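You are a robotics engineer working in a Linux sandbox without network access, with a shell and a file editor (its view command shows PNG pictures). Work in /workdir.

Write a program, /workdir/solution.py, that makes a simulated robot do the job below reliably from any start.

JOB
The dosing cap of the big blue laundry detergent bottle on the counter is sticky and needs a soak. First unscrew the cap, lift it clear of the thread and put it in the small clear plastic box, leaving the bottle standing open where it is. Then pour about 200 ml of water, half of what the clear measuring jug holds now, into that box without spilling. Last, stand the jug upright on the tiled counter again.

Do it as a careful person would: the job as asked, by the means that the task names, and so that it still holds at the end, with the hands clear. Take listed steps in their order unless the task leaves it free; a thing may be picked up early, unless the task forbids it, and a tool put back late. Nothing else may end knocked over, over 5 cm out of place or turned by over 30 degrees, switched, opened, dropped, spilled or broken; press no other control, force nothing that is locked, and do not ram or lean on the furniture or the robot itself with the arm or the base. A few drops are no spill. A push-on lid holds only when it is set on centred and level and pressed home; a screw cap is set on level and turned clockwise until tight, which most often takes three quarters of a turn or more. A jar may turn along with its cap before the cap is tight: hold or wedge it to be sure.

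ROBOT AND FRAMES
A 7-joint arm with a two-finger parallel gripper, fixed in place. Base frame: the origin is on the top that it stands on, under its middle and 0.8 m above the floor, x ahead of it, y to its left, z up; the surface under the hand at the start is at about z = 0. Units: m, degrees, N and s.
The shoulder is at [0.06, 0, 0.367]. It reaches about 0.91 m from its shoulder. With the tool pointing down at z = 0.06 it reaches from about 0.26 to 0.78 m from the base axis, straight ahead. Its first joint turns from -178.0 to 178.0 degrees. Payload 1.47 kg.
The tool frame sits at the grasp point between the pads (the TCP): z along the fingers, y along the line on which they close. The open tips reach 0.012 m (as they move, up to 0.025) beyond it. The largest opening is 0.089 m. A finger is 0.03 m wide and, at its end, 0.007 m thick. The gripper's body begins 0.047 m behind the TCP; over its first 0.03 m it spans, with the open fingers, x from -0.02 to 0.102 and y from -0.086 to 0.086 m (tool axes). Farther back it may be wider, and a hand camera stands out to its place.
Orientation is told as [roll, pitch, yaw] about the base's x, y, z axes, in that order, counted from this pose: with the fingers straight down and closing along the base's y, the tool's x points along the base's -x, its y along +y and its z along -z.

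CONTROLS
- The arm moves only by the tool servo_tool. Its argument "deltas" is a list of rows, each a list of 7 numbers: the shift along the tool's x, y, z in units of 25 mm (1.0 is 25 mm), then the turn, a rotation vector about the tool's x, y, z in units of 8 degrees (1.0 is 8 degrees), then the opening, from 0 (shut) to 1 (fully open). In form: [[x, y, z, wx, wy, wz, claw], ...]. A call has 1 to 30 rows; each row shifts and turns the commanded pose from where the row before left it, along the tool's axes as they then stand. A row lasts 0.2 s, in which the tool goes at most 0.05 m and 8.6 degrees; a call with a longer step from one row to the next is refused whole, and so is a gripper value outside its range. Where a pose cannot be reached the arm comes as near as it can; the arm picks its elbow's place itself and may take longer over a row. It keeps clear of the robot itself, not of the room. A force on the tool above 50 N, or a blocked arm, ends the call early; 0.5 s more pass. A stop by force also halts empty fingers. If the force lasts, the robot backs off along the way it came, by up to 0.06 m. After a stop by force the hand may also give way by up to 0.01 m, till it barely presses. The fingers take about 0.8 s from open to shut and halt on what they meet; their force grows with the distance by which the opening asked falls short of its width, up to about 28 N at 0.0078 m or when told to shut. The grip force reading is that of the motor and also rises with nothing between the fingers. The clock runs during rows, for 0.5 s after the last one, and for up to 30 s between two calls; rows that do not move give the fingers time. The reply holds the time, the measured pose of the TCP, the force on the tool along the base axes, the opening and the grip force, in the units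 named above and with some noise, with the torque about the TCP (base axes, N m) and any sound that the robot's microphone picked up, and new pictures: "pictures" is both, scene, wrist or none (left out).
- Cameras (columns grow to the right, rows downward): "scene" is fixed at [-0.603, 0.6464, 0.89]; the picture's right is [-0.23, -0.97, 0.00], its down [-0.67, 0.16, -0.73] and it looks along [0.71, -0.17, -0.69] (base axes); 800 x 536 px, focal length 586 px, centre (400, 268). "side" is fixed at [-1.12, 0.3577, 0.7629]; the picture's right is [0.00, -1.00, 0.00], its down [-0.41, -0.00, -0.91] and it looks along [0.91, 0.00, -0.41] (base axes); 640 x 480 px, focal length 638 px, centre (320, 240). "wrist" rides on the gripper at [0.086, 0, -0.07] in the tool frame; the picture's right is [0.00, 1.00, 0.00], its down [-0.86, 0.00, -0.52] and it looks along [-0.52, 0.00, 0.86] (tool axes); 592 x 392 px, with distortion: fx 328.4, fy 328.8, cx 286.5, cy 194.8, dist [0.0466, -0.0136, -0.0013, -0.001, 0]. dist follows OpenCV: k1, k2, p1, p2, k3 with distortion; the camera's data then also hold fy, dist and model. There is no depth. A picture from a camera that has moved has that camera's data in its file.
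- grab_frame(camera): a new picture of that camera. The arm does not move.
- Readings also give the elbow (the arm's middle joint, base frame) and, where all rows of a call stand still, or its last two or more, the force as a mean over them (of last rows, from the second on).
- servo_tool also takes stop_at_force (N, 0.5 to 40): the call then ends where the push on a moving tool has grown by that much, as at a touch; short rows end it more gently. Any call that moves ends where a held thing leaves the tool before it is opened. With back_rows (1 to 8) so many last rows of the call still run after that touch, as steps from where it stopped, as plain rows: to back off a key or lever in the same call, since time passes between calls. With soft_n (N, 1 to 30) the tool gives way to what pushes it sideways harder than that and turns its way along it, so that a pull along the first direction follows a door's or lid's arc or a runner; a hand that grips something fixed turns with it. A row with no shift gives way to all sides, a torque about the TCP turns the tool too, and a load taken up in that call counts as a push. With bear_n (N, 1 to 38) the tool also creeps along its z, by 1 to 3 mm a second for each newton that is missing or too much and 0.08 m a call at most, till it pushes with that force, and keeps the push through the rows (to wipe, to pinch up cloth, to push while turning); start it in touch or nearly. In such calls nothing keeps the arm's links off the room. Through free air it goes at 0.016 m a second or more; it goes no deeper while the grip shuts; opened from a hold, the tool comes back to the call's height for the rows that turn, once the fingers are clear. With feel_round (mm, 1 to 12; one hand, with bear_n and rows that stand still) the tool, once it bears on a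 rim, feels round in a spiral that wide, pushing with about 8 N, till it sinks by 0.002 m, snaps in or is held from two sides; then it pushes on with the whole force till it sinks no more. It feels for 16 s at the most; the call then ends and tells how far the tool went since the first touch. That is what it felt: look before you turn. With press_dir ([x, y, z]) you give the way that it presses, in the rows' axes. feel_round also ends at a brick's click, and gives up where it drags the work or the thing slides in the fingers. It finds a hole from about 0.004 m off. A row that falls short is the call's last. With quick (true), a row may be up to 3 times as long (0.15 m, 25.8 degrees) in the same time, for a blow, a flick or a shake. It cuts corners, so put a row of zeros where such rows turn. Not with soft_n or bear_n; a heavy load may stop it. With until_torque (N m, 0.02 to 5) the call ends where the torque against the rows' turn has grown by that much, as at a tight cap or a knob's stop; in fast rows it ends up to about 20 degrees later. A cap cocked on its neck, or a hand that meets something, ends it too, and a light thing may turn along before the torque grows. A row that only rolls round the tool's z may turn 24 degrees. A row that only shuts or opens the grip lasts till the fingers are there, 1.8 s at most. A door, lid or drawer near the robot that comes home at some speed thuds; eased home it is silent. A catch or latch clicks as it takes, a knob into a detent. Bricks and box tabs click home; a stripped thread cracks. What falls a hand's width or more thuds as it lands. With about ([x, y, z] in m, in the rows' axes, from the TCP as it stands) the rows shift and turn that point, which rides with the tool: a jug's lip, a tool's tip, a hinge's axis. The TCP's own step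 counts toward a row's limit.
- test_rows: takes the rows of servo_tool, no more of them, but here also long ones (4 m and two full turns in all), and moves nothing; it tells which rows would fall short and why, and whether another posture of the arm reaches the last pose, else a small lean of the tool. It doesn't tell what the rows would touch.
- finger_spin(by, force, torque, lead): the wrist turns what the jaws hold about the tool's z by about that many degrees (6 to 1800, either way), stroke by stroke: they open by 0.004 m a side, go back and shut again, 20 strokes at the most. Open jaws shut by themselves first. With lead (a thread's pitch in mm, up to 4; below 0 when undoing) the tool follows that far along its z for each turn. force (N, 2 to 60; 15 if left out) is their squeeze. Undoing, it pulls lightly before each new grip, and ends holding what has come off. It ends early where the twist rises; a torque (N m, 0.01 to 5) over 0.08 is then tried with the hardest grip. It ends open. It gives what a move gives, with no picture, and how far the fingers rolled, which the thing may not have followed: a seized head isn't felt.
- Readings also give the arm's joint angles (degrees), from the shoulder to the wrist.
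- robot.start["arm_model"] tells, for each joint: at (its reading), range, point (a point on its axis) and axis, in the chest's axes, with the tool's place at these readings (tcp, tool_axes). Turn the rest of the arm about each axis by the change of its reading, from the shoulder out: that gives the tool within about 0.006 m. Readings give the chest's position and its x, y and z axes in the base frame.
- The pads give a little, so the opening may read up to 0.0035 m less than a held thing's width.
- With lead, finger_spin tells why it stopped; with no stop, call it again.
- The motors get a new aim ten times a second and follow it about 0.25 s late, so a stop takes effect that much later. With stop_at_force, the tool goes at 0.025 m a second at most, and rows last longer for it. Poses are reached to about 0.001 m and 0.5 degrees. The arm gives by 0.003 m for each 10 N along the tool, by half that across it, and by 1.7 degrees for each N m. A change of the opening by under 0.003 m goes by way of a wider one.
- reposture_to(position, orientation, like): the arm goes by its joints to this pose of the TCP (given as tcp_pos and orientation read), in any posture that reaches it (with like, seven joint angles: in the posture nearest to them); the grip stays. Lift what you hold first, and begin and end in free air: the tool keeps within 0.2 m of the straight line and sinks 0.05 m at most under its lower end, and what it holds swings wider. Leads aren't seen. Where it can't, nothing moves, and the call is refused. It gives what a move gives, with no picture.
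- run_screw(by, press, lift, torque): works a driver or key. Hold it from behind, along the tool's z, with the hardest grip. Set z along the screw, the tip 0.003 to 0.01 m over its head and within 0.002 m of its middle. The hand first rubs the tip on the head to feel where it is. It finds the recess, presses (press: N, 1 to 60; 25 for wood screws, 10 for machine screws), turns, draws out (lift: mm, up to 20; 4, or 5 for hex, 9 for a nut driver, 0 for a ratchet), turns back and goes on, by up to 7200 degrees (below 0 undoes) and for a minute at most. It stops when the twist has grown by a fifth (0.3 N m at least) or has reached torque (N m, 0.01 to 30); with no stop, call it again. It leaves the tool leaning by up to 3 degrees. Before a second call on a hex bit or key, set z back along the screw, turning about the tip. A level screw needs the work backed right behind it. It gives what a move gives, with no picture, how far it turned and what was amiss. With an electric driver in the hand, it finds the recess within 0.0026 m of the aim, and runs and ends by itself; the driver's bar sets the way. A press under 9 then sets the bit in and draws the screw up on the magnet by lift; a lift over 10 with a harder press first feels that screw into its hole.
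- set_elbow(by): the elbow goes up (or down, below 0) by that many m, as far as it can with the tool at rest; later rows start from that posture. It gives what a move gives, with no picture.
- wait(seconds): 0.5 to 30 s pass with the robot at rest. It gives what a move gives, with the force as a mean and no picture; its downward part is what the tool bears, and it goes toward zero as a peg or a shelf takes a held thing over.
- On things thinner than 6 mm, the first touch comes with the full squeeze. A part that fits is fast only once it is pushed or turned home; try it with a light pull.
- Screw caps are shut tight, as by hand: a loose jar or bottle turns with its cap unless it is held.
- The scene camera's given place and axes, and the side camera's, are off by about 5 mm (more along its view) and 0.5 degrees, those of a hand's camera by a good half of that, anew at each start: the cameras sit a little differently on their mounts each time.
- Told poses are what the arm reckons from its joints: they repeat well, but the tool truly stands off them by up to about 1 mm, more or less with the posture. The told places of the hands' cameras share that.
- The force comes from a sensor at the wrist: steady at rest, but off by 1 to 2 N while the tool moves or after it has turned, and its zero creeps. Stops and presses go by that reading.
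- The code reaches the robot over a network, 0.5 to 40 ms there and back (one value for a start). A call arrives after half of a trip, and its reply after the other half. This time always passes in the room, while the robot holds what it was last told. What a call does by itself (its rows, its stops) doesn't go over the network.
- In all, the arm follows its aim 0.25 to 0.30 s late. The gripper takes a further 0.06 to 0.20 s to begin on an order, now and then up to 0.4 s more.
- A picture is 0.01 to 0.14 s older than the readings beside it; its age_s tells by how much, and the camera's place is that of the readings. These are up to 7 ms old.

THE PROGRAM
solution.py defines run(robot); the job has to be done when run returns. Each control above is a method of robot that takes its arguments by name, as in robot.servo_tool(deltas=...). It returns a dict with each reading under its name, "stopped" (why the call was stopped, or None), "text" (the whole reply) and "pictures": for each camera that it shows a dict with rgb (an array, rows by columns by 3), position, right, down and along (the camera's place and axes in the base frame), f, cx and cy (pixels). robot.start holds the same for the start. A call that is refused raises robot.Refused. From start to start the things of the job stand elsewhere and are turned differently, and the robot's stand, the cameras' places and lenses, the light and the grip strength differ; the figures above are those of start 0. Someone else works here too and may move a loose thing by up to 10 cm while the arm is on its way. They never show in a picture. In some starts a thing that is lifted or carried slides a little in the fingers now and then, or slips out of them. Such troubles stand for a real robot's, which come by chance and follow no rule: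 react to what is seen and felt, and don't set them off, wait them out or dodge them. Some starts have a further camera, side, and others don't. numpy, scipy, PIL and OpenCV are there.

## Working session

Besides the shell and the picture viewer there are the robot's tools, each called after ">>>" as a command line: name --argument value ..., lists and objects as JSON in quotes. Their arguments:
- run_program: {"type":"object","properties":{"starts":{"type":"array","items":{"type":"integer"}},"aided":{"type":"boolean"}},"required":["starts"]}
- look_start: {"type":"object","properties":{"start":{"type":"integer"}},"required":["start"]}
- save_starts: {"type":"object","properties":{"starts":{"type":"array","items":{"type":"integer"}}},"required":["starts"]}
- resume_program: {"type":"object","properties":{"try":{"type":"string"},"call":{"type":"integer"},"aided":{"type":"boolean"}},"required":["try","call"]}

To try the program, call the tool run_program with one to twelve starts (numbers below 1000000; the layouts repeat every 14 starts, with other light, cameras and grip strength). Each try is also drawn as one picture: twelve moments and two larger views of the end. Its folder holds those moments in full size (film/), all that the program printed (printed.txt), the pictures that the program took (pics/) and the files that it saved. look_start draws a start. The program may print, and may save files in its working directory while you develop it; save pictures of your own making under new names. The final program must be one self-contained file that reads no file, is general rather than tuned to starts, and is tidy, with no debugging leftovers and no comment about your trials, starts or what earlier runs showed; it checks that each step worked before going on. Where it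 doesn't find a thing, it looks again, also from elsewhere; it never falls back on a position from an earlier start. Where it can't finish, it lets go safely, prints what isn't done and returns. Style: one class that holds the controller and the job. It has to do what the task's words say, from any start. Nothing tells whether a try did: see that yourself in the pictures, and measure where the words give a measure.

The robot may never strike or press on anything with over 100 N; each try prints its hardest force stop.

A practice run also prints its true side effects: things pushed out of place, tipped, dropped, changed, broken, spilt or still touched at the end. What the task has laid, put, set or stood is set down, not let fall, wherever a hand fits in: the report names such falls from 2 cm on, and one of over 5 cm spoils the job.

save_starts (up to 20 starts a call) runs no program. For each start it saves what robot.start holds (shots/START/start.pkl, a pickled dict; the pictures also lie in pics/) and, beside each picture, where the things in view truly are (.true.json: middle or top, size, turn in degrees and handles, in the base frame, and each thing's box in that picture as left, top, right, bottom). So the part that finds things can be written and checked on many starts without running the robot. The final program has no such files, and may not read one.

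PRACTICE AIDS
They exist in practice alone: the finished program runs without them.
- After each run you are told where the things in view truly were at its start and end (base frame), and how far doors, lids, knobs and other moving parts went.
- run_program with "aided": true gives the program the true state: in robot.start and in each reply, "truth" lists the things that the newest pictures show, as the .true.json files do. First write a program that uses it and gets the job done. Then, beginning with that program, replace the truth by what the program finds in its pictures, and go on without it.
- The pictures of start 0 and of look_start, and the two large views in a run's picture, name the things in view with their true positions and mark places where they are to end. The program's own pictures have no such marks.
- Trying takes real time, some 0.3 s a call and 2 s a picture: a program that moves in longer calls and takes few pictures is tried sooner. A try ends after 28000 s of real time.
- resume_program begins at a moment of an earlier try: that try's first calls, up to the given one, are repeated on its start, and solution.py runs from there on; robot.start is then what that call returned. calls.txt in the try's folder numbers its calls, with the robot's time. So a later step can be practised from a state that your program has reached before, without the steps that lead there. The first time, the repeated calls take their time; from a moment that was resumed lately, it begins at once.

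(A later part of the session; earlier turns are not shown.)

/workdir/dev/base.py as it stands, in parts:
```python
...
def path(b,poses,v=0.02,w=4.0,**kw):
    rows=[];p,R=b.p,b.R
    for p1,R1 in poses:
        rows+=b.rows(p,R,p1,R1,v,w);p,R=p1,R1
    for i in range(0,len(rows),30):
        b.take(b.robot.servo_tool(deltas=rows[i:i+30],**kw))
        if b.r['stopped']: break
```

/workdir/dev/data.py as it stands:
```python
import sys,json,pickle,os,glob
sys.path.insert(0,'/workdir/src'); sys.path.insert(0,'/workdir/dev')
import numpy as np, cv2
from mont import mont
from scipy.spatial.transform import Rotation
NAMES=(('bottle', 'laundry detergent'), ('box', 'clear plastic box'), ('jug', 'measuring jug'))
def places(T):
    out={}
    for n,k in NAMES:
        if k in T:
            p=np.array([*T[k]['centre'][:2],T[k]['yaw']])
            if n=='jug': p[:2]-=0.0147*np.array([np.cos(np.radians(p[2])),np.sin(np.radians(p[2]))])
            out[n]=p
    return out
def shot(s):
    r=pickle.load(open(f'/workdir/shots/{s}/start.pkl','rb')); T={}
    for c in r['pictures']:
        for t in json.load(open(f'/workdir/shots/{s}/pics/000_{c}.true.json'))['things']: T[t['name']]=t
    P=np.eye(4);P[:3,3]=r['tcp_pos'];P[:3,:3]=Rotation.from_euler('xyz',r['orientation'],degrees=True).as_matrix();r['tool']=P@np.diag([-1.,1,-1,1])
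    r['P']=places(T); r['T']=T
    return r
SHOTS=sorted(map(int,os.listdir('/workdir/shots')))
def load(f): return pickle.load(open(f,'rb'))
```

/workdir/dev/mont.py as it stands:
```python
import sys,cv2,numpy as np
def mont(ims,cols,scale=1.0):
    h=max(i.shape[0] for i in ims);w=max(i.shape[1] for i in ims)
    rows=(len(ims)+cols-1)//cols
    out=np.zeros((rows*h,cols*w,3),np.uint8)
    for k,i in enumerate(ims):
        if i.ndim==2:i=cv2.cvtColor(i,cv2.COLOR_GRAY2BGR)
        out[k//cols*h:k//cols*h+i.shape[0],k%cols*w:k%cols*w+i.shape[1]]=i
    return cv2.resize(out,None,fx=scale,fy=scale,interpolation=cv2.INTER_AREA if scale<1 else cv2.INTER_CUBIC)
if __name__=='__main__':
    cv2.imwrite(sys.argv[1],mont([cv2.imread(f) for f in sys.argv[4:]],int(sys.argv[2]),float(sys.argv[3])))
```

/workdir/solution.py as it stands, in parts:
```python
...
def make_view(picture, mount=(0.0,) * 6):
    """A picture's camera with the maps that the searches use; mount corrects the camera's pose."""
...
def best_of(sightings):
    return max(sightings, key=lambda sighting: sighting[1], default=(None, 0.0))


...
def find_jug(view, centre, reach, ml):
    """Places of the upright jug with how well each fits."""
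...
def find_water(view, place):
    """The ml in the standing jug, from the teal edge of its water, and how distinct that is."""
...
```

```bash
cd /workdir && cat src/e_job.py src/z_log.py
```

```text
    # ---- The cap ----

    def cap_grip(self, lean, swing):
        x, y, _ = self.places["bottle"]
        outward = bearing(np.array([x, y]) - self.shoulder[:2])
        return (standing((x, y, outward + 180 + swing), CAP_TOP - CAP_GRIP_DEPTH)
                @ turn("y", lean) @ DOWN)

    def plan_stroke(self):
        """The hand's lean and the swings round the cap's axis between which it can turn."""
        leans, swings = np.arange(0, 71, 10), np.arange(0, 106, 3)
        paths = np.array([[self.cap_grip(lean, way * swing) for swing in swings]
                          for lean in leans for way in (-1, 1)])
        fine = True
        for lift in (0.0, 0.045):
            joints, solved = self.sweep(shift(z=lift) @ paths)
            fine &= np.isfinite(self.posture_cost(joints, solved, self.blocks("bottle"), 0.015))
        reach = (np.cumprod(fine, 1).sum(1).reshape(-1, 2) - 1) * 3
        best = np.argmax(np.minimum(reach.sum(1), 80) - 0.3 * leans)
        if reach[best].sum() < 12:
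            raise RuntimeError("the cap is out of reach")
        return leans[best], -reach[best, 0], reach[best, 1]

    def twist(self, degrees, spin, **options):
        """Turn the tool about the upright line through its grasp point."""
        up = self.tool[2, :3]
        count = int(np.ceil(abs(degrees) / spin)) or 12
        row = [0, 0, 0, *map(float, up * degrees / count / 8), self.claw]
        self.reading = self.robot.servo_tool(deltas=[row] * count, **options)
        self.aim = self.tool

    def reach_cap(self):
        """Bring the open fingers round the cap; gives the stroke that they can make there."""
        for _ in range(4):
            lean, first, last = self.plan_stroke()
            self.travel(self.cap_grip(lean, 0) @ shift(z=-0.12))
            if self.still_there("bottle", self.look()):
                self.travel(self.cap_grip(lean, first) @ shift(z=-0.065))
                if self.still_there("bottle", self.look()):
                    grip = self.cap_grip(lean, first)
                    self.move([grip @ shift(z=-0.045)], 0.02)
                    if self.follow([grip], stop_at_force=6) and self.bottle_turn() is not None:
                        return lean, first, last
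                    self.move([grip @ shift(z=-0.065)], 0.02)
            self.locate("bottle")
        raise RuntimeError("the hand didn't get round the cap")

    def bottle_turn(self):
        """How far the bottle under the hand has turned; None if it isn't in its place."""
        place, _ = best_of(self.sightings("bottle", self.look()))
        if place is None or apart(place, self.places["bottle"]) > 0.01:
            return None
        return wrap(2 * (place[2] - self.places["bottle"][2])) / 2

    def swing_round_cap(self, lean, end, pitch=0.0):
        """Turn the hand about the cap's axis to a swing, rising with a thread's pitch."""
        start = wrap(bearing(self.tool[:3, 1]) - bearing(self.cap_grip(lean, 0)[:3, 1]))
        self.move([shift(z=pitch * (swing - start) / 360) @ self.cap_grip(lean, swing)
                   for swing in np.linspace(start, end, 5)])

    def grip_cap(self):
        if not 2 * CAP_RADIUS - 0.007 < self.grip(0) < 2 * CAP_RADIUS + 0.004:
            raise RuntimeError("the fingers didn't close on the cap")

    def loosen_cap(self, lean, first):
        """Break the cap loose while pressing the bottle on the counter, so that it can't turn."""
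        for press in (22, 27, 32):
            rest, down = self.reading["moment"][2], (-self.tool[2, :3]).tolist()
            self.grip_cap()
            self.twist(0, 1, bear_n=press, soft_n=1, press_dir=down)
            self.twist(6, 1, bear_n=press, soft_n=2, press_dir=down)
            self.twist(18, 3, bear_n=press, soft_n=3, press_dir=down)
            loose = abs(self.reading["moment"][2] - rest) < 0.4
            self.twist(0, 1, bear_n=1, soft_n=3, press_dir=down)
            self.grip(0.075)
            self.swing_round_cap(lean, first)
            turned = self.bottle_turn()
            if turned is None:
                raise RuntimeError("the bottle shifted under the hand")
            if loose and turned < 15:
                return
            if turned > 8:
                self.swing_round_cap(lean, first + turned)
                self.grip_cap()
                self.swing_round_cap(lean, first)
                self.grip(0.075)
        raise RuntimeError("the cap didn't come loose")

    def unscrew_cap(self):
        """Ends with the cap in the hand, above the neck; gives the hand's lean."""
        lean, first, last = self.reach_cap()
        self.loosen_cap(lean, first)
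        for turned in np.arange(last - first, 1200, last - first):
            self.grip_cap()
            self.swing_round_cap(lean, last, THREAD_PITCH)
            if turned > 300 and self.follow([shift(z=0.055) @ self.aim], stop_at_force=5):
                if self.reading["opening"] > CAP_HEIGHT - 0.005:
                    self.held = "cap"
                return lean
            self.grip(0.075)
            self.swing_round_cap(lean, first)
        raise RuntimeError("the cap didn't come off its thread")

    def best_pose(self, poses, costs, *left_out):
        """The one of some poses for holding the cap that suits the arm best."""
        joints, solved = self.inverse(np.array(poses))
        costs = costs + self.posture_cost(joints, solved, self.blocks(*left_out), 0.003, 0.07)
        if not np.isfinite(costs.min()):
            raise RuntimeError("there is no room for the hand")
        return poses[np.argmin(costs)]

    def set_cap_down(self, lean):
        """Set the held cap on the floor of the box, at the end that is farther from the arm."""
        for _ in range(4):
            box = standing(self.places["box"])
            end = np.sign((box[:2, 3] - self.shoulder[:2]) @ box[:2, 1])
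            spot = box @ shift(0, 0.02 * end, BOX_FLOOR + CAP_HEIGHT - CAP_GRIP_DEPTH)
            ways = list(itertools.product((0, 180), (0, -20, 20), {min(lean, 35), 20}))
            pose = self.best_pose([spot @ turn("z", a + b) @ turn("y", c) @ DOWN for a, b, c in ways],
                                  [abs(b) / 60 + abs(c - lean) / 8 for _, b, c in ways], "box")
            self.travel(pose @ shift(z=-0.2))
            if self.still_there("box", self.look()):
                pose = shift(*(self.places["box"][:2] - box[:2, 3])) @ pose
                self.move([shift(z=0.11) @ pose, shift(z=0.08) @ pose])
                self.follow([shift(z=-0.012) @ pose], stop_at_force=3)
                self.expect("cap")
                resting = self.tool[2, 3] < pose[2, 3] + 0.03
                if resting:
                    self.grip(self.reading["opening"] + 0.011)
                self.move([shift(z=0.11) @ pose], 0.02)
                if resting:
                    return
            self.locate("box")
        raise RuntimeError("the cap didn't go into the box")

    def pick_cap_up(self):
        spot = standing(self.places["cap"], 0.03)
        ways = list(itertools.product(range(0, 360, 30), (0, 20)))
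        pose = self.best_pose([spot @ turn("z", a) @ turn("y", b) @ DOWN for a, b in ways],
                              [3 * (a % 90 > 0) + b / 20 for a, b in ways])
        self.travel(shift(z=0.08) @ pose)
        if self.follow([pose], stop_at_force=4) and self.grip(0) > CAP_HEIGHT - 0.005:
            self.held = "cap"
        self.move([shift(z=0.1) @ pose], 0.02)

    def put_cap_in_box(self, lean):
        for _ in range(4):
            if self.held:
                self.unless_it_slips(self.set_cap_down, lean)
            self.grip(FULL_OPENING)
            place, score = best_of(self.sightings("cap", self.locate("box", CLOSE_HEIGHT)))
            self.places.pop("cap", None)
            if score > 0.8 * SURE["cap"]:
                self.places["cap"] = place
            else:
                self.locate("cap")
            if (np.abs(self.cap_in_box()) < np.array(BOX_HALF) - 0.02).all():
                return
            self.unless_it_slips(self.pick_cap_up)
            lean = 0
        raise RuntimeError("the cap isn't in the box")

    def cap_in_box(self):
        """The cap's place in the box's frame."""
        return transform(np.linalg.inv(standing(self.places["box"])), self.places["cap"])[:2]

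    # ---- The jug ----

    def carry(self, poses, step, spin=8.0):
        """Take the held jug through some poses."""
        self.move([pose @ pinch_poses(self.hold) for pose in poses], step, spin)

    def pouring(self, yaw, tilt):
        """The jug's pose with its lip over the free end of the box, as low as its foot allows."""
        box = standing(self.places["box"])
        spot = box[:2, 3] + 0.033 * box[:2, 1] * np.sign(box[:2, 1] @ self.free_end)
        x, y = spot + 0.012 * turn("z", yaw)[:2, 0]
        z = np.interp(tilt, (0, 15, 30, 45, 54, 62), (0.255, 0.225, 0.18, 0.135, 0.117, 0.105))
        return standing((x, y, yaw), z) @ turn("y", -tilt) @ shift(*-JUG_LIP)

    @staticmethod
    def jug_routes(start, end, swing):
        """Ways for the upright jug between two poses, each with the cost of its detour."""
        across = np.cross((0, 0, 1), end[:3, 3] - start[:3, 3])
        across /= max(np.linalg.norm(across), 1e-6)
        for height, bow in itertools.product((0.11, 0.14, 0.33), (0, 0.08, -0.08, 0.16, -0.16)):
            lifts = [shift(z=(height - start[2, 3]) * s) @ start for s in np.linspace(0, 1, 5)]
            level = []
            for share in np.linspace(0, 1, 21)[1:]:
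                x, y, _ = (start[:3, 3] + share * (end[:3, 3] - start[:3, 3])
                           + bow * np.sin(np.pi * share) * across)
                level.append(standing((x, y, bearing(start[:3, 0]) + share * swing), height))
            drops = [blend(level[-1], end, s) for s in np.linspace(0, 1, 5)[1:]]
            yield 8 * (height - 0.11) + 3 * abs(bow), lifts + level + drops

    def clutter(self, yaw, views):
        """The share of coloured things on the counter where the tilted jug's foot would hang."""
        patch = list(itertools.product(np.linspace(0, 0.11, 9), np.linspace(-0.06, 0.06, 9), [-0.04]))
        points = transform(self.pouring(yaw, 0), patch)
        return max(sample(view["vivid"], project(view, points)).mean() for view in views)

    def plan_pour(self, views):
        """The hold, the route to the box and the yaw for pouring that suit the arm best."""
        jug, blocks = standing(self.places["jug"]), self.blocks("jug")
        holds = [(side * around, PINCH_HEIGHT, lean, 0, 0, side * facing)
                 for side in (-1, 1) for around in (52, 72, 92, 107)
                 for facing, lean in ((-90, 0), (-90, 12), (-90, 25), (90, 0))]
        pinches = pinch_poses(holds)
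        approach = np.array([[jug @ p @ shift(z=-d) for d in (0.08, 0.04, 0)] for p in pinches])
        joints, solved = self.sweep(approach)
        grip_costs = self.posture_cost(joints, solved, blocks, 0.008, PINCH_OPENING).max(1)
        grip_costs += [0.5 * ((abs(around) - 85) / 35) ** 2 + (around * facing > 0) - 0.01 * lean
                       for around, _, lean, _, _, facing in holds]
        yaws, tilts = np.arange(0, 360, 15), np.linspace(0, 69, 12)
        pours = np.array([[self.pouring(yaw, tilt) for tilt in tilts] for yaw in yaws])
        side_costs = 60 * np.array([self.clutter(yaw, views) for yaw in yaws])
        pairs = []
        for k in np.flatnonzero(np.isfinite(grip_costs)):
            tilted, reached = self.sweep(pours @ pinches[k])
            costs = self.posture_cost(tilted, reached, blocks, 0.012, 0.0, jug_balls(pinches[k]))
            whirl = np.maximum(np.abs(np.diff(tilted, axis=1)).max((1, 2)) / 6 - 1.5, 0)
            costs = grip_costs[k] + costs.max(1) + side_costs + whirl
            for n in np.flatnonzero(np.isfinite(costs)):
                change = tilted[n, 0] - joints[k, -1]
                rough = change[0] - change[6]
                swing = rough + wrap(yaws[n] - self.places["jug"][2] - rough)
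                pairs.append((costs[n] + abs(swing) / 200, k, n, swing))
        least, plan = np.inf, None
        for cost, k, n, swing in sorted(pairs)[:60]:
            if cost > least:
                break
            detours, routes = zip(*self.jug_routes(jug, pours[n, 0], swing))
            carried, reached = self.sweep(routes @ pinches[k], joints[[k] * len(routes), -1])
            costs = self.posture_cost(carried, reached, blocks, 0.008, 0.0,
                                      jug_balls(pinches[k], 0.01))
            costs = cost + np.array(detours) + costs[:, 2:].max(1)
            if costs.min() < least:
                least, plan = costs.min(), (holds[k], routes[np.argmin(costs)], yaws[n])
        if plan is None:
            raise RuntimeError("there is no way to bring the jug to the box")
        return plan

    def take_jug(self):
        """Pinch the jug's wall and lift it off the counter; gives its route and pouring yaw."""
        for _ in range(4):
            self.hold, route, yaw = self.plan_pour([self.look("scene")])
            pinch, planned = pinch_poses(self.hold), self.places["jug"]
            self.grip(PINCH_OPENING)
            self.travel(route[0] @ pinch @ shift(z=-0.08))
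            if (self.still_there("jug", self.look())
                    and abs(wrap(self.places["jug"][2] - planned[2])) < 10):
                jug = standing(self.places["jug"])
                route[:5] = [jug @ np.linalg.inv(route[0]) @ pose for pose in route[:5]]
                self.move([jug @ pinch @ shift(z=-0.065)], 0.015)
                if self.follow([jug @ pinch], stop_at_force=4) and self.lift_jug(jug):
                    return route, yaw
                self.grip(PINCH_OPENING)
                self.move([jug @ pinch @ shift(z=-0.08)], 0.015)
            self.locate("jug")
        raise RuntimeError("the fingers didn't get hold of the jug")

    def lift_jug(self, jug):
        """Shut the fingers and lift a little; tells whether the jug came along."""
        empty = self.load()
        if not 0.002 < self.grip(0) < 0.012:
            return False
        self.held = "jug"
        self.carry([shift(z=0.025) @ jug], 0.005)
        if self.load() - empty > 2 or self.measure_hold():
            return True
        self.lower_jug(jug)
        return False

    def lower_jug(self, jug):
        if self.follow([shift(z=-0.02) @ jug @ pinch_poses(self.hold)], 0.003, stop_at_force=4):
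            raise RuntimeError("the jug didn't meet the counter")

    def measure_hold(self):
        """See how the jug sits between the pads, where it may slide; tells whether it is seen."""
        hold, score = find_held_jug(self.look(), self.tool, self.hold)
        if score > SURE["jug"]:
            self.hold = hold
        return score > SURE["jug"]

    def box_in_place(self):
        """Whether the box under the held jug stands where it was seen last."""
        if self.still_there("box", self.look()):
            return True
        place, _ = best_of([found for camera in self.cameras for found in
                            self.sightings("box", self.look(camera), self.places["box"], 0.12)])
        return place is not None and apart(place, self.places["box"]) < 0.03

    def tip_jug(self, yaw, goal):
        """Tilt the jug about its lip to a goal and right it again."""
        def tilt_through(tilts, spin):
            self.carry([self.pouring(yaw, tilt) for tilt in tilts], 0.01, spin)

        tilt_through(range(3, 43, 3), 3)
        self.measure_hold()
        tilt_through([46, 50], 1.5)
        before, tilt = self.load(), 50
        for aim in (goal - 3, goal, goal, goal):
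            tilt_through(np.linspace(tilt, aim, 4)[1:], 0.4)
            poured = (before - self.load(3 if aim < goal else 5)) / 0.00981
            self.measure_hold()
            tilt = np.degrees(np.arccos((self.tool @ np.linalg.inv(pinch_poses(self.hold)))[2, 2]))
            if tilt > goal - 0.7 or poured > POUR_ML + 30:
                break
        self.water = WATER_ML - POUR_ML
        tilt_through([58, 54, 50, 45], 3)
        self.measure_hold()
        tilt_through(range(42, -1, -3), 3)

    def pour_once(self, goal):
        route, yaw = self.take_jug()
        self.carry([route[4]], 0.006)
        self.carry(route[5:], 0.02, 5)
        self.measure_hold()
        if self.box_in_place():
            self.tip_jug(yaw, goal)
        self.carry(route[:3:-1], 0.02, 5)
        self.carry([shift(z=0.035) @ route[0]], 0.01)
        self.measure_hold()
        self.carry([shift(z=0.015) @ route[0]], 0.005, 2)
        self.lower_jug(route[0])
        self.grip(PINCH_OPENING)
        self.move([self.tool @ shift(z=-0.08)], 0.02)

    def read_jug(self):
        """Find the jug standing on the counter and see how much it holds."""
        self.grip(FULL_OPENING)
        for swing in (0, 60, -60):
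            self.locate("jug", CLOSE_HEIGHT)
            view = self.go_and_look((*self.places["jug"][:2], LOOK_AT["jug"]), 0.24, swing)
            if self.still_there("jug", view):
                ml, score = find_water(view, self.places["jug"])
                if score > 0.018:
                    self.water = ml
                    break
        return self.water

    def pour_water(self):
        box = standing(self.places["box"])
        self.free_end = -np.copysign(1, self.cap_in_box()[1]) * box[:2, 1]
        goal = tilt_keeping(WATER_ML - POUR_ML) + POUR_HEAD
        self.locate("bottle")
        full = np.clip(self.read_jug(), WATER_ML - 20, WATER_ML + 20)
        for _ in range(4):
            self.unless_it_slips(self.pour_once, goal)
            poured = full - self.read_jug()
            if poured > POUR_ML - 28:
                return poured
            goal += 0.7 * (poured > POUR_ML / 2)
            self.locate("box")
        raise RuntimeError(f"only {max(poured, 0):.0f} ml were poured")

    # ---- The job ----

    def unless_it_slips(self, step, *arguments):
        """Do a step with a thing in the hand; if that slips out, just lift the hand clear."""
        try:
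            step(*arguments)
        except RuntimeError as trouble:
            if self.held or self.claw > 0:
                raise
            print(f"Looking again: {trouble}.")
            self.load(1.5)
            self.rise()

    def let_go(self):
        """Take what the hand holds back the way it came, set it down there and draw back."""
        if self.held:
            home = self.trail[0]
            way = [pose for pose in self.trail[::-1] if gap(pose, home)[0] > 0.04]
            self.follow(way + [shift(z=0.04) @ home], 0.02, 3)
            self.follow([shift(z=home[2, 3] - self.tool[2, 3] - 0.01) @ self.aim], stop_at_force=4)
        self.grip(self.reading["opening"] + 0.025)
        self.follow([self.aim @ shift(z=-0.07)], 0.02)
        self.rise()

    def run(self):
        try:
            self.find_things()
            lean = self.unscrew_cap()
            del self.undone[0]
            self.put_cap_in_box(lean)
            del self.undone[0]
            poured = self.pour_water()
            self.undone.clear()
            self.rise()
            print(f"Done: the cap soaks in about {poured:.0f} ml and the jug stands again.")
        except (RuntimeError, self.robot.Refused) as trouble:
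            print(f"Stopped: {trouble}. Not done: {', '.join(self.undone) or 'draw the hand back'}.")
            try:
                self.let_go()
            except (RuntimeError, self.robot.Refused) as further:
                print(f"The hand could not draw back: {further}.")


def run(robot):
    CapSoaker(robot).run()


import pickle, time
def _fmt(x):
    if isinstance(x, dict): return 'view'
    if isinstance(x, (float, np.floating)): return f'{x:.3f}'
    if isinstance(x, np.ndarray): return 'T' + _fmt(tuple(x[:3, 3])) if x.shape == (4, 4) else _fmt(tuple(x))
    if isinstance(x, (list, tuple)): return '(' + ' '.join(map(_fmt, x if len(x) < 8 and not (len(x) > 1 and getattr(x[1], 'shape', 0) == (4, 4)) else x[-1:])) + ')'
    return str(x)
class Logged(CapSoaker):
    n = 0
    def log(self, *a):
        r = self.reading
        print(*map(_fmt, a), '|', r['time'], *r['tcp_pos'], 'o', *r['orientation'], 'F', *r['wrist_force'], 'M', *r['moment'], 'op', r['opening'], r['finger_force'], 'q', *[round(x) for x in r['joint angles']], (r['stopped'] or '')[:70], file=self.file, flush=True)
    def look(self, camera='wrist'):
        grab = self.robot.grab_frame; got = {}
        class R:
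            def grab_frame(s, camera): got.update(grab(camera=camera)); return got
        robot, self.robot = self.robot, R()
        v = CapSoaker.look(self, camera); self.robot = robot; self.n += 1
        pickle.dump(dict(pic=got['pictures'][camera], tool=self.tool, held=self.held, places=dict(self.places), water=self.water, mount=np.median(self.mounts, 0) if camera == 'wrist' and self.mounts else np.zeros(6), truth=got.get('truth')), open(f'{self.n:02d}_{camera}.pkl', 'wb'))
        self.log('look', self.n, camera)
        return v
    def measure_hold(self):
        real = find_held_jug
        def f(v, tool, hold):
            found, score = real(v, tool, hold)
            self.log('PINCH', score, tuple(found * (1, 1000, 1, 1000, 1, 1)), 'tilt', np.degrees(np.arccos((tool @ np.linalg.inv(pinch_poses(found)))[2, 2])))
            pickle.dump((pinch_poses(hold), pinch_poses(found)), open(f'{self.n:02d}.pinch', 'wb'))
            return found, score
        globals()['find_held_jug'] = f
        try: return CapSoaker.measure_hold(self)
        finally: globals()['find_held_jug'] = real
def _wrap(name):
    def f(self, *a, **k):
        r = getattr(CapSoaker, name)(self, *a, **k); self.log(name, *a, *k.items(), '->', r); return r
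    setattr(Logged, name, f)
for _n in 'sightings still_there follow grip load reposture twist plan_stroke plan_pour bottle_turn read_jug box_in_place cap_in_box locate'.split(): _wrap(_n)
def run(robot):
    a = Logged(robot); a.file = open('log.txt', 'w')
    fw = find_water
    def w(*x): r = fw(*x); a.log('WATER', r); return r
    globals()['find_water'] = w
    a.run()
```

```bash
cd /workdir/dev && cat t_water.py && cat ed.py && cat lg.py && timeout 500 python t_water.py 2>&1 | tail -40
```

```text
from data import *
sys.path.insert(0,'/workdir')
from solution import *
MO={r:np.r_[m[:3],0,0,m[3]] for r,m in load('mounts.pkl').items()}
for r in MO:
    out=r[8:]
    for f in sorted(glob.glob(r+'/*.pkl')):
        d=load(f)
        if 'jug' in f and d['opening']>.08:
            v=make_view(d['pic'],MO[r]); P=d['P']['jug']
            eye=v['pose'][:3,3]; ang=np.degrees(np.arctan2(np.hypot(*(eye[:2]-P[:2])),eye[2]-.05))
            ml,s=find_water(v,P); out+=f'  [{ang:.0f}deg {ml:.0f} {s:.3f}]'
    print(out)
def sub(f,a,b):
    f='/workdir/src/'+f; s=open(f).read(); assert s.count(a)==1,(f,a,s.count(a)); open(f,'w').write(s.replace(a,b))
def between(f,a,b,new):
    f='/workdir/src/'+f; s=open(f).read(); i=s.index(a); j=s.index(b,i) if b else len(s); open(f,'w').write(s[:i]+new+s[j:])
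import sys,re
skip=sys.argv[2].split(',') if len(sys.argv)>2 else []
for l in open(f'/workdir/runs/{sys.argv[1]}/log.txt'):
    a,b=l.rstrip().split(' | ',1); w=a.split()[0]
    if w in skip: continue
    a=re.sub(r'(?<=\d)\.000','',a); a=re.sub(r'(?<!\d)0\.','.',a).replace(' view','').replace(' -> None','')
    if w=='sightings':
        m=re.findall(r'\(\(([^()]*)\) ([^()]*)\)',a); m.sort(key=lambda x:-float(x[1] or 0)); print('   see',a.split()[1],*[f'({p}) {s}' for p,s in m[:2]]); continue
    if w in('look','still_there','locate','bottle_turn','WATER','read_jug','PINCH','plan_stroke','plan_pour','cap_in_box','box_in_place'): print('  ',a); continue
    b=re.sub(r'(?<!\d)0\.','.',b)
    if w in('grip','load'): print(a,'|',b.split()[0],re.search(r'F .* q',b).group(0)[:-2]); continue
    print(a,'|',re.sub(r' M .* q',' q',b) if w!='twist' else b)
012_start0  [11deg 398 0.045]  [11deg 398 0.045]  [11deg 215 0.050]
012_start1  [19deg 400 0.034]  [19deg 391 0.036]  [18deg 256 0.040]
012_start11  [20deg 409 0.016]  [20deg 423 0.016]  [19deg 216 0.021]
012_start12  [12deg 392 0.043]  [12deg 392 0.043]  [12deg 217 0.050]
012_start13  [2deg 399 0.036]  [2deg 398 0.036]
012_start2  [11deg 392 0.044]  [12deg 396 0.045]  [10deg 246 0.053]
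012_start3  [3deg 400 0.043]  [2deg 401 0.044]  [2deg 217 0.048]
012_start4  [20deg 343 0.020]  [20deg 458 0.021]  [18deg 244 0.031]
012_start5  [20deg 467 0.026]  [20deg 365 0.025]  [19deg 220 0.029]
012_start6  [2deg 400 0.044]
012_start7  [20deg 403 0.038]  [20deg 398 0.039]  [19deg 225 0.043]
012_start8  [2deg 397 0.041]  [3deg 396 0.041]  [3deg 218 0.045]
009_start9  [2deg 390 0.042]  [2deg 390 0.042]  [2deg 233 0.047]
010_start10  [20deg 398 0.041]  [20deg 404 0.044]  [27deg 0 0.000]
010_start16  [11deg 390 0.036]  [11deg 390 0.035]  [10deg 200 0.041]
```

```bash
cd /workdir/dev && cat > t_water2.py <<'E'
from data import *
sys.path.insert(0,'/workdir')
import solution as S
from solution import *
MO={r:np.r_[m[:3],0,0,m[3]] for r,m in load('mounts.pkl').items()}
ev=S.evolve
last=[None]
def mk(sp):
    def f(score,mid,spans):
        r=ev(score,mid,(sp,sp,spans[2])); last[0]=(r[0]-mid)[:2]*1000; return r
    return f
for r in MO:
    out=r[8:]
    for f in sorted(glob.glob(r+'/*.pkl')):
        d=load(f)
        if 'jug' in f and d['opening']>.08:
            v=make_view(d['pic'],MO[r]); P=d['P']['jug']
            pl,sc=best_of(find_jug(v,P,.11,400))
            eye=v['pose'][:3,3]; ang=np.degrees(np.arctan2(np.hypot(*(eye[:2]-P[:2])),eye[2]-.05))
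            out+=f'  [{ang:.0f}deg d={np.round((pl-P)[:2]*1000)}'
            for sp in (.004,.007):
                S.evolve=mk(sp); ml,s=find_water(v,pl); out+=f' | {ml:.0f} {s:.3f} {np.round(last[0])}'
            out+=']\n      '
    print(out)
E
timeout 550 python t_water2.py
```

```text
012_start0  [11deg d=[-0.  0.] | 398 0.046 [ 0. -0.] | 398 0.046 [ 0. -0.]]
        [11deg d=[-0. -1.] | 399 0.045 [0. 2.] | 399 0.045 [0. 2.]]
        [11deg d=[-0.  1.] | 215 0.050 [0. 0.] | 215 0.050 [ 0. -0.]]
      
012_start1  [19deg d=[-3. -0.] | 400 0.035 [1. 1.] | 411 0.035 [ 1. -0.]]
        [19deg d=[-3. -1.] | 398 0.036 [-0.  1.] | 398 0.036 [-0.  1.]]
        [18deg d=[-1. -2.] | 260 0.041 [-0.  1.] | 260 0.041 [-0.  1.]]
      
012_start11  [20deg d=[0. 1.] | 413 0.015 [-1.  2.] | 413 0.015 [-1.  2.]]
        [20deg d=[0. 0.] | 429 0.016 [-1.  3.] | 429 0.016 [-1.  3.]]
        [19deg d=[1. 0.] | 216 0.021 [-0.  1.] | 217 0.021 [-0.  1.]]
      
012_start12  [12deg d=[-2.  0.] | 392 0.043 [-0. -0.] | 392 0.043 [-1. -0.]]
        [12deg d=[-2.  0.] | 393 0.043 [-0. -1.] | 393 0.043 [-0. -1.]]
        [12deg d=[-4.  0.] | 216 0.050 [ 2. -1.] | 216 0.050 [ 2. -1.]]
      
012_start13  [2deg d=[-1. -0.] | 399 0.036 [ 0. -0.] | 399 0.036 [ 0. -0.]]
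        [2deg d=[-1. -0.] | 400 0.036 [ 0. -0.] | 400 0.036 [ 0. -0.]]
      
012_start2  [11deg d=[-2. -2.] | 392 0.044 [ 1. -0.] | 392 0.044 [ 1. -0.]]
        [12deg d=[-1. -2.] | 396 0.044 [0. 0.] | 396 0.044 [0. 0.]]
        [10deg d=[-1. -1.] | 247 0.053 [0. 0.] | 247 0.053 [0. 0.]]
      
012_start3  [3deg d=[0. 2.] | 400 0.043 [-0.  0.] | 400 0.043 [-0.  0.]]
        [2deg d=[0. 2.] | 401 0.044 [0. 0.] | 401 0.044 [0. 0.]]
        [2deg d=[1. 2.] | 217 0.048 [-0.  0.] | 216 0.048 [-0.  0.]]
      
012_start4  [20deg d=[1. 1.] | 356 0.020 [-1. -4.] | 310 0.021 [-2. -7.]]
        [20deg d=[1. 1.] | 457 0.022 [-0.  2.] | 457 0.022 [-0.  2.]]
        [18deg d=[-0. -1.] | 239 0.031 [-0. -2.] | 239 0.031 [-0. -2.]]
      
012_start5  [20deg d=[ 1. -1.] | 467 0.026 [-2. -3.] | 294 0.027 [2. 7.]]
        [20deg d=[ 0. -0.] | 364 0.025 [1. 3.] | 365 0.025 [1. 3.]]
        [19deg d=[ 0. -0.] | 220 0.029 [-0.  1.] | 220 0.029 [-0.  1.]]
      
012_start6  [2deg d=[-2. -1.] | 398 0.044 [-0.  0.] | 399 0.044 [-0.  0.]]
      
012_start7  [20deg d=[-0.  1.] | 403 0.038 [-1. -0.] | 403 0.038 [-1. -0.]]
        [20deg d=[0. 0.] | 399 0.039 [-1. -0.] | 397 0.039 [-1. -0.]]
        [19deg d=[-0.  0.] | 225 0.043 [-1.  0.] | 224 0.043 [-1.  0.]]
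      
012_start8  [2deg d=[1. 2.] | 395 0.041 [-0.  0.] | 394 0.041 [-0.  0.]]
        [3deg d=[1. 2.] | 397 0.041 [-0.  0.] | 395 0.041 [-0.  0.]]
        [3deg d=[1. 1.] | 218 0.045 [-0.  0.] | 218 0.045 [-0.  0.]]
      
009_start9  [2deg d=[0. 2.] | 391 0.042 [ 0. -0.] | 390 0.042 [ 0. -0.]]
        [2deg d=[-0.  2.] | 390 0.042 [ 0. -0.] | 390 0.042 [ 0. -0.]]
        [2deg d=[-0.  1.] | 233 0.047 [ 0. -0.] | 233 0.047 [ 0. -0.]]
      
010_start10  [20deg d=[-1.  1.] | 397 0.041 [-1. -0.] | 398 0.041 [-1. -0.]]
        [20deg d=[-1.  1.] | 403 0.044 [ 0. -0.] | 403 0.044 [-0. -0.]]
        [27deg d=[-3.  0.] | 0 0.000 [-0. -0.] | 0 0.000 [-0. -0.]]
      
010_start16  [11deg d=[-2. -2.] | 390 0.035 [-0.  1.] | 390 0.035 [-0.  1.]]
        [11deg d=[-2. -2.] | 390 0.035 [-0.  1.] | 391 0.035 [-0.  1.]]
        [10deg d=[-2. -1.] | 200 0.041 [ 1. -0.] | 199 0.041 [ 1. -0.]]
      
```

```bash
cd /workdir/dev && cat > v_w.py <<'E'
from data import *
sys.path.insert(0,'/workdir')
from solution import *
MO={r:np.r_[m[:3],0,0,m[3]] for r,m in load('mounts.pkl').items()}
ims=[]
for r in MO:
    if r[8:] not in ('012_start11','012_start4','012_start5'): continue
    for f in sorted(glob.glob(r+'/*.pkl')):
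        d=load(f)
        if 'jug' in f and d['opening']>.08:
            v=make_view(d['pic'],MO[r]); P=d['P']['jug']
            t=np.uint8(np.clip(v['teal']*900+80,0,255))
            ims.append(np.vstack([d['pic']['rgb'],np.dstack([t]*3)])); break
cv2.imwrite('/workdir/pics/p1.png',np.hstack(ims)[...,::-1])
E
python v_w.py; grep -h WATER ../runs/019*/log.txt ../runs/020*/log.txt | cut -c1-30 | tr '\n' ' '
```

```text
WATER (397.865 0.059) | 123.2  WATER (198.415 0.055) | 212.1  WATER (401.365 0.048) | 141.6  WATER (195.633 0.043) | 275.3  WATER (391.366 0.062) | 140.0  WATER (183.400 0.056) | 234.8  WATER (397.661 0.057) | 149.9  WATER (182.847 0.052) | 252.5  WATER (394.850 0.055) | 115.5  WATER (199.359 0.050) | 197.8  WATER (400.482 0.045) | 112.0  WATER (196.507 0.042) | 220.5  WATER (401.104 0.055) | 123.6  WATER (213.006 0.050) | 218.3  WATER (396.926 0.048) | 97.8 0 WATER (397.155 0.055) | 120.0  WATER (395.735 0.054) | 204.7  WATER (192.813 0.049) | 305.3  
```

View /workdir/pics/p1.png

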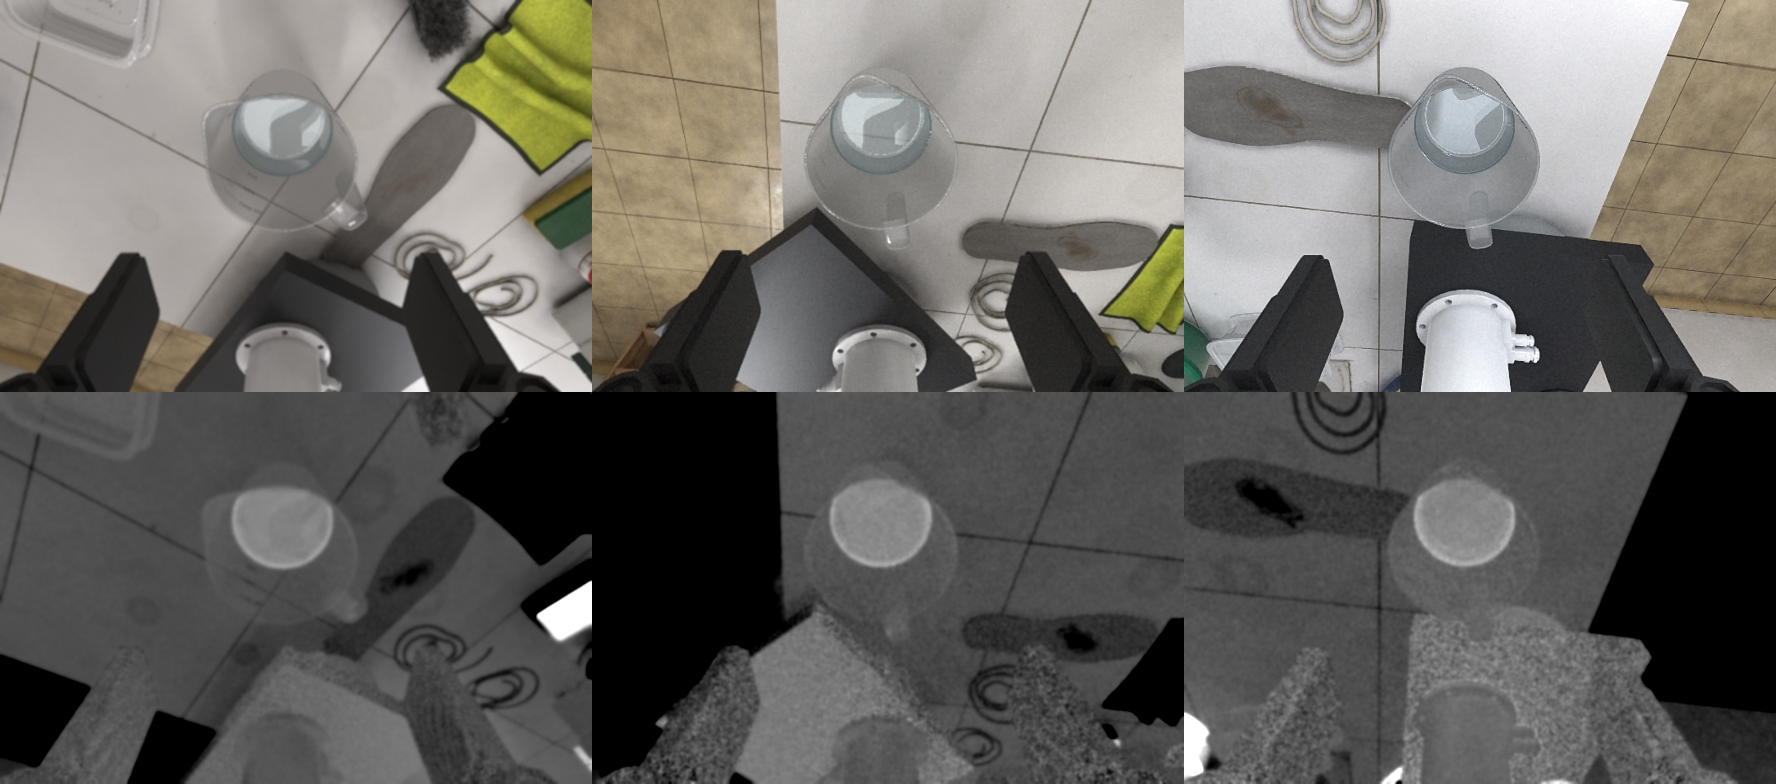

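>>> run_program --starts '[4,7,12,13,8,9]'

```text
start 4: the program ran to its end; ended at 206 s after 102 calls; force stops 0; side effects: none; picture: runs/021_start4/film.png
truly, at the start (base frame, m): laundry detergent middle [0.363, 0.414, 0.142], turned -22.0 degrees; lid middle [0.363, 0.414, 0.267], turned -22.0 degrees; clear plastic box middle [0.66, 0.169, 0.03], turned -123.0 degrees; measuring jug middle [0.24, 0.227, 0.073], turned -117.0 degrees; tiled counter top [0.382, -0.028, 0.0], turned -135.0 degrees; bottle cap middle [0.658, -0.126, 0.229], turned 175.0 degrees; bottle cap middle [0.749, -0.159, 0.319], turned -170.0 degrees
truly, at the end (base frame, m): laundry detergent middle [0.366, 0.415, 0.142], turned -17.0 degrees; lid middle [0.677, 0.157, 0.028], turned -45.0 degrees; clear plastic box middle [0.661, 0.17, 0.03], turned -123.0 degrees; measuring jug middle [0.24, 0.228, 0.073], turned -114.0 degrees; tiled counter top [0.382, -0.028, 0.0], turned -135.0 degrees
truly, parts that move: spray head turns from -25 (shut) to 30 (open) degrees: 0 at the start, 0 to 0 on the way, 0 at the end; tap gooseneck turns from -20 (shut) to 15 (open) degrees: 0 at the start, 0 to 0 on the way, 0 at the end; tap spout turns from -70 (shut) to 70 (open) degrees: 0 at the start, 0 to 0 on the way, 0 at the end; tap lever turns from 0 (shut) to 90 (open) degrees: 0 at the start, 0 to 0 on the way, 0 at the end; right insole toe turns from -75 (shut) to 75 (open) degrees: -0 at the start, -0 to -0 on the way, -0 at the end; right insole heel turns from -75 (shut) to 75 (open) degrees: 0 at the start, 0 to 0 on the way, 0 at the end
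Done: the cap soaks in about 206 ml and the jug stands again.

start 7: the program ran to its end; ended at 231 s after 112 calls; force stops 0; side effects: none; picture: runs/021_start7/film.png
truly, at the start (base frame, m): laundry detergent middle [-0.002, 0.526, 0.142], turned 64.0 degrees; lid middle [-0.002, 0.526, 0.267], turned 64.0 degrees; clear plastic box middle [0.347, 0.286, 0.03], turned -78.0 degrees; measuring jug middle [0.269, 0.113, 0.073], turned -11.0 degrees; tiled counter top [0.29, -0.05, 0.0], turned -90.0 degrees; spray switch middle [0.449, 0.587, 0.325], turned to -0.0 degrees (shut 0.0, open 22.0); spray head middle [0.469, 0.583, 0.305], turned to 0.0 degrees (shut -25.0, open 30.0); tap gooseneck middle [0.567, 0.594, 0.404], turned to 0.0 degrees (shut -20.0, open 15.0); tap spout middle [0.66, 0.605, 0.303], turned to 0.0 degrees (shut -70.0, open 70.0)
truly, at the end (base frame, m): laundry detergent middle [-0.002, 0.526, 0.142], turned 64.0 degrees; lid middle [0.364, 0.291, 0.028], turned 49.0 degrees; clear plastic box middle [0.348, 0.287, 0.03], turned -78.0 degrees; measuring jug middle [0.269, 0.111, 0.073], turned -7.0 degrees; tiled counter top [0.29, -0.05, 0.0], turned -90.0 degrees; bottle cap middle [0.554, 0.076, 0.229], turned -140.0 degrees; bottle cap middle [0.642, 0.117, 0.319], turned -125.0 degrees; shoe soap bottle middle [0.554, 0.076, 0.117], turned -140.0 degrees; soft white brush middle [0.482, 0.022, 0.018], turned -122.0 degrees; right insole middle [0.287, -0.114, 0.005], turned 2.0 degrees; big water bottle middle [0.642, 0.117, 0.162], turned -125.0 degrees; right insole toe middle [0.384, -0.107, 0.002], turned to -0.0 degrees (shut -75.0, open 75.0)
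truly, parts that move: spray switch turns from 0 (shut) to 22 (open) degrees: -0 at the start, -0 to -0 on the way, -0 at the end; spray head turns from -25 (shut) to 30 (open) degrees: 0 at the start, 0 to 0 on the way, 0 at the end; tap gooseneck turns from -20 (shut) to 15 (open) degrees: 0 at the start, 0 to 0 on the way, 0 at the end; tap spout turns from -70 (shut) to 70 (open) degrees: 0 at the start, 0 to 0 on the way, 0 at the end; right insole toe turns from -75 (shut) to 75 (open) degrees: -0 at the start, -0 to -0 on the way, -0 at the end; right insole heel turns from -75 (shut) to 75 (open) degrees: 0 at the start, 0 to 0 on the way, 0 at the end
Done: the cap soaks in about 206 ml and the jug stands again.

start 12: the program ran to its end; ended at 216 s after 107 calls; force stops 0; side effects: none; picture: runs/021_start12/film.png
truly, at the start (base frame, m): laundry detergent middle [0.497, 0.038, 0.142], turned -171.0 degrees; lid middle [0.497, 0.038, 0.267], turned -171.0 degrees; clear plastic box middle [0.313, 0.347, 0.03], turned 12.0 degrees; measuring jug middle [0.461, 0.173, 0.073], turned 1.0 degrees; tiled counter top [0.65, 0.29, 0.0], turned 0.0 degrees
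truly, at the end (base frame, m): laundry detergent middle [0.497, 0.038, 0.142], turned -169.0 degrees; lid middle [0.31, 0.367, 0.028], turned 171.0 degrees; clear plastic box middle [0.314, 0.348, 0.03], turned 12.0 degrees; measuring jug middle [0.463, 0.175, 0.073], turned 1.0 degrees; tiled counter top [0.65, 0.29, 0.0], turned 0.0 degrees; bottle cap middle [0.524, 0.554, 0.229], turned -50.0 degrees; clear lid middle [0.309, 0.346, 0.002], turned 12.0 degrees
truly, parts that move: spray head turns from -25 (shut) to 30 (open) degrees: 0 at the start, 0 to 0 on the way, 0 at the end; tap gooseneck turns from -20 (shut) to 15 (open) degrees: 0 at the start, 0 to 0 on the way, 0 at the end; right insole heel turns from -75 (shut) to 75 (open) degrees: 0 at the start, 0 to 0 on the way, 0 at the end; tap spout turns from -70 (shut) to 70 (open) degrees: 0 at the start, 0 to 0 on the way, 0 at the end; tap lever turns from 0 (shut) to 90 (open) degrees: 0 at the start, 0 to 0 on the way, 0 at the end; right insole toe turns from -75 (shut) to 75 (open) degrees: -0 at the start, -0 to -0 on the way, -0 at the end
Done: the cap soaks in about 199 ml and the jug stands again.

start 13: the program ran to its end; ended at 214 s after 103 calls; force stops 0; side effects: none; picture: runs/021_start13/film.png
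truly, at the start (base frame, m): laundry detergent middle [0.439, 0.032, 0.142], turned -21.0 degrees; lid middle [0.439, 0.032, 0.267], turned -21.0 degrees; clear plastic box middle [0.313, 0.347, 0.03], turned 12.0 degrees; measuring jug middle [0.723, 0.04, 0.073], turned -21.0 degrees; tiled counter top [0.65, 0.29, 0.0], turned 0.0 degrees
truly, at the end (base frame, m): laundry detergent middle [0.438, 0.03, 0.142], turned -17.0 degrees; lid middle [0.309, 0.363, 0.028], turned -40.0 degrees; clear plastic box middle [0.314, 0.348, 0.03], turned 12.0 degrees; measuring jug middle [0.724, 0.04, 0.073], turned -17.0 degrees; tiled counter top [0.65, 0.29, 0.0], turned 0.0 degrees; right insole heel middle [0.719, 0.181, 0.003], turned to 0.0 degrees (shut -75.0, open 75.0)
truly, parts that move: spray head turns from -25 (shut) to 30 (open) degrees: 0 at the start, 0 to 0 on the way, 0 at the end; tap gooseneck turns from -20 (shut) to 15 (open) degrees: 0 at the start, 0 to 0 on the way, 0 at the end; right insole heel turns from -75 (shut) to 75 (open) degrees: 0 at the start, 0 to 0 on the way, 0 at the end; tap spout turns from -70 (shut) to 70 (open) degrees: 0 at the start, 0 to 0 on the way, 0 at the end; tap lever turns from 0 (shut) to 90 (open) degrees: 0 at the start, 0 to 0 on the way, 0 at the end; right insole toe turns from -75 (shut) to 75 (open) degrees: -0 at the start, -0 to -0 on the way, -0 at the end
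Done: the cap soaks in about 194 ml and the jug stands again.

start 8: the program ran to its end; ended at 211 s after 100 calls; force stops 0; side effects: none; picture: runs/021_start8/film.png
truly, at the start (base frame, m): laundry detergent middle [0.315, 0.147, 0.142], turned 125.0 degrees; lid middle [0.315, 0.147, 0.267], turned 124.0 degrees; clear plastic box middle [0.313, 0.347, 0.03], turned 12.0 degrees; measuring jug middle [0.692, 0.031, 0.073], turned -95.0 degrees; tiled counter top [0.65, 0.29, 0.0], turned 0.0 degrees; bottle cap middle [0.524, 0.554, 0.229], turned -50.0 degrees; bottle cap middle [0.483, 0.642, 0.319], turned -35.0 degrees
truly, at the end (base frame, m): laundry detergent middle [0.316, 0.149, 0.142], turned 130.0 degrees; lid middle [0.311, 0.365, 0.028], turned 88.0 degrees; clear plastic box middle [0.314, 0.348, 0.03], turned 12.0 degrees; measuring jug middle [0.694, 0.032, 0.073], turned -93.0 degrees; tiled counter top [0.65, 0.29, 0.0], turned 0.0 degrees; right insole heel middle [0.719, 0.181, 0.003], turned to 0.0 degrees (shut -75.0, open 75.0)
truly, parts that move: spray head turns from -25 (shut) to 30 (open) degrees: 0 at the start, 0 to 0 on the way, 0 at the end; tap gooseneck turns from -20 (shut) to 15 (open) degrees: 0 at the start, 0 to 0 on the way, 0 at the end; tap spout turns from -70 (shut) to 70 (open) degrees: 0 at the start, 0 to 0 on the way, 0 at the end; tap lever turns from 0 (shut) to 90 (open) degrees: 0 at the start, 0 to 0 on the way, 0 at the end; right insole toe turns from -75 (shut) to 75 (open) degrees: -0 at the start, -0 to -0 on the way, -0 at the end; right insole heel turns from -75 (shut) to 75 (open) degrees: 0 at the start, 0 to 0 on the way, 0 at the end; dial turns from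 0 (shut) to 355 (open) degrees: 0 at the start, 0 to 0 on the way, 0 at the end
Done: the cap soaks in about 202 ml and the jug stands again.

start 9: the program ran to its end; ended at 206 s after 100 calls; force stops 0; side effects: none; picture: runs/021_start9/film.png
truly, at the start (base frame, m): laundry detergent middle [0.379, 0.057, 0.142], turned 95.0 degrees; lid middle [0.379, 0.057, 0.267], turned 95.0 degrees; clear plastic box middle [0.313, 0.347, 0.03], turned 12.0 degrees; measuring jug middle [0.538, 0.245, 0.073], turned -72.0 degrees; tiled counter top [0.65, 0.29, 0.0], turned 0.0 degrees; spray head middle [0.017, 0.469, 0.305], turned to 0.0 degrees (shut -25.0, open 30.0); tap gooseneck middle [0.006, 0.566, 0.404], turned to 0.0 degrees (shut -20.0, open 15.0); bottle cap middle [0.483, 0.642, 0.319], turned -35.0 degrees; tap spout middle [-0.005, 0.66, 0.303], turned to 0.0 degrees (shut -70.0, open 70.0); bottle cap middle [0.524, 0.554, 0.229], turned -50.0 degrees; tap lever middle [0.027, 0.66, 0.212], turned to 0.0 degrees (shut 0.0, open 90.0)
truly, at the end (base frame, m): laundry detergent middle [0.375, 0.056, 0.142], turned 101.0 degrees; lid middle [0.309, 0.366, 0.028], turned 75.0 degrees; clear plastic box middle [0.314, 0.347, 0.03], turned 12.0 degrees; measuring jug middle [0.54, 0.247, 0.073], turned -72.0 degrees; tiled counter top [0.65, 0.29, 0.0], turned 0.0 degrees; bottle cap middle [0.524, 0.554, 0.229], turned -50.0 degrees; bottle cap middle [0.483, 0.642, 0.319], turned -35.0 degrees; shoe soap bottle middle [0.524, 0.554, 0.117], turned -50.0 degrees
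truly, parts that move: spray head turns from -25 (shut) to 30 (open) degrees: 0 at the start, 0 to 0 on the way, 0 at the end; tap gooseneck turns from -20 (shut) to 15 (open) degrees: 0 at the start, 0 to 0 on the way, 0 at the end; tap spout turns from -70 (shut) to 70 (open) degrees: 0 at the start, 0 to 0 on the way, 0 at the end; tap lever turns from 0 (shut) to 90 (open) degrees: 0 at the start, 0 to 0 on the way, 0 at the end; right insole toe turns from -75 (shut) to 75 (open) degrees: -0 at the start, -0 to -0 on the way, -0 at the end; right insole heel turns from -75 (shut) to 75 (open) degrees: 0 at the start, 0 to 0 on the way, 0 at the end
Done: the cap soaks in about 206 ml and the jug stands again.
```

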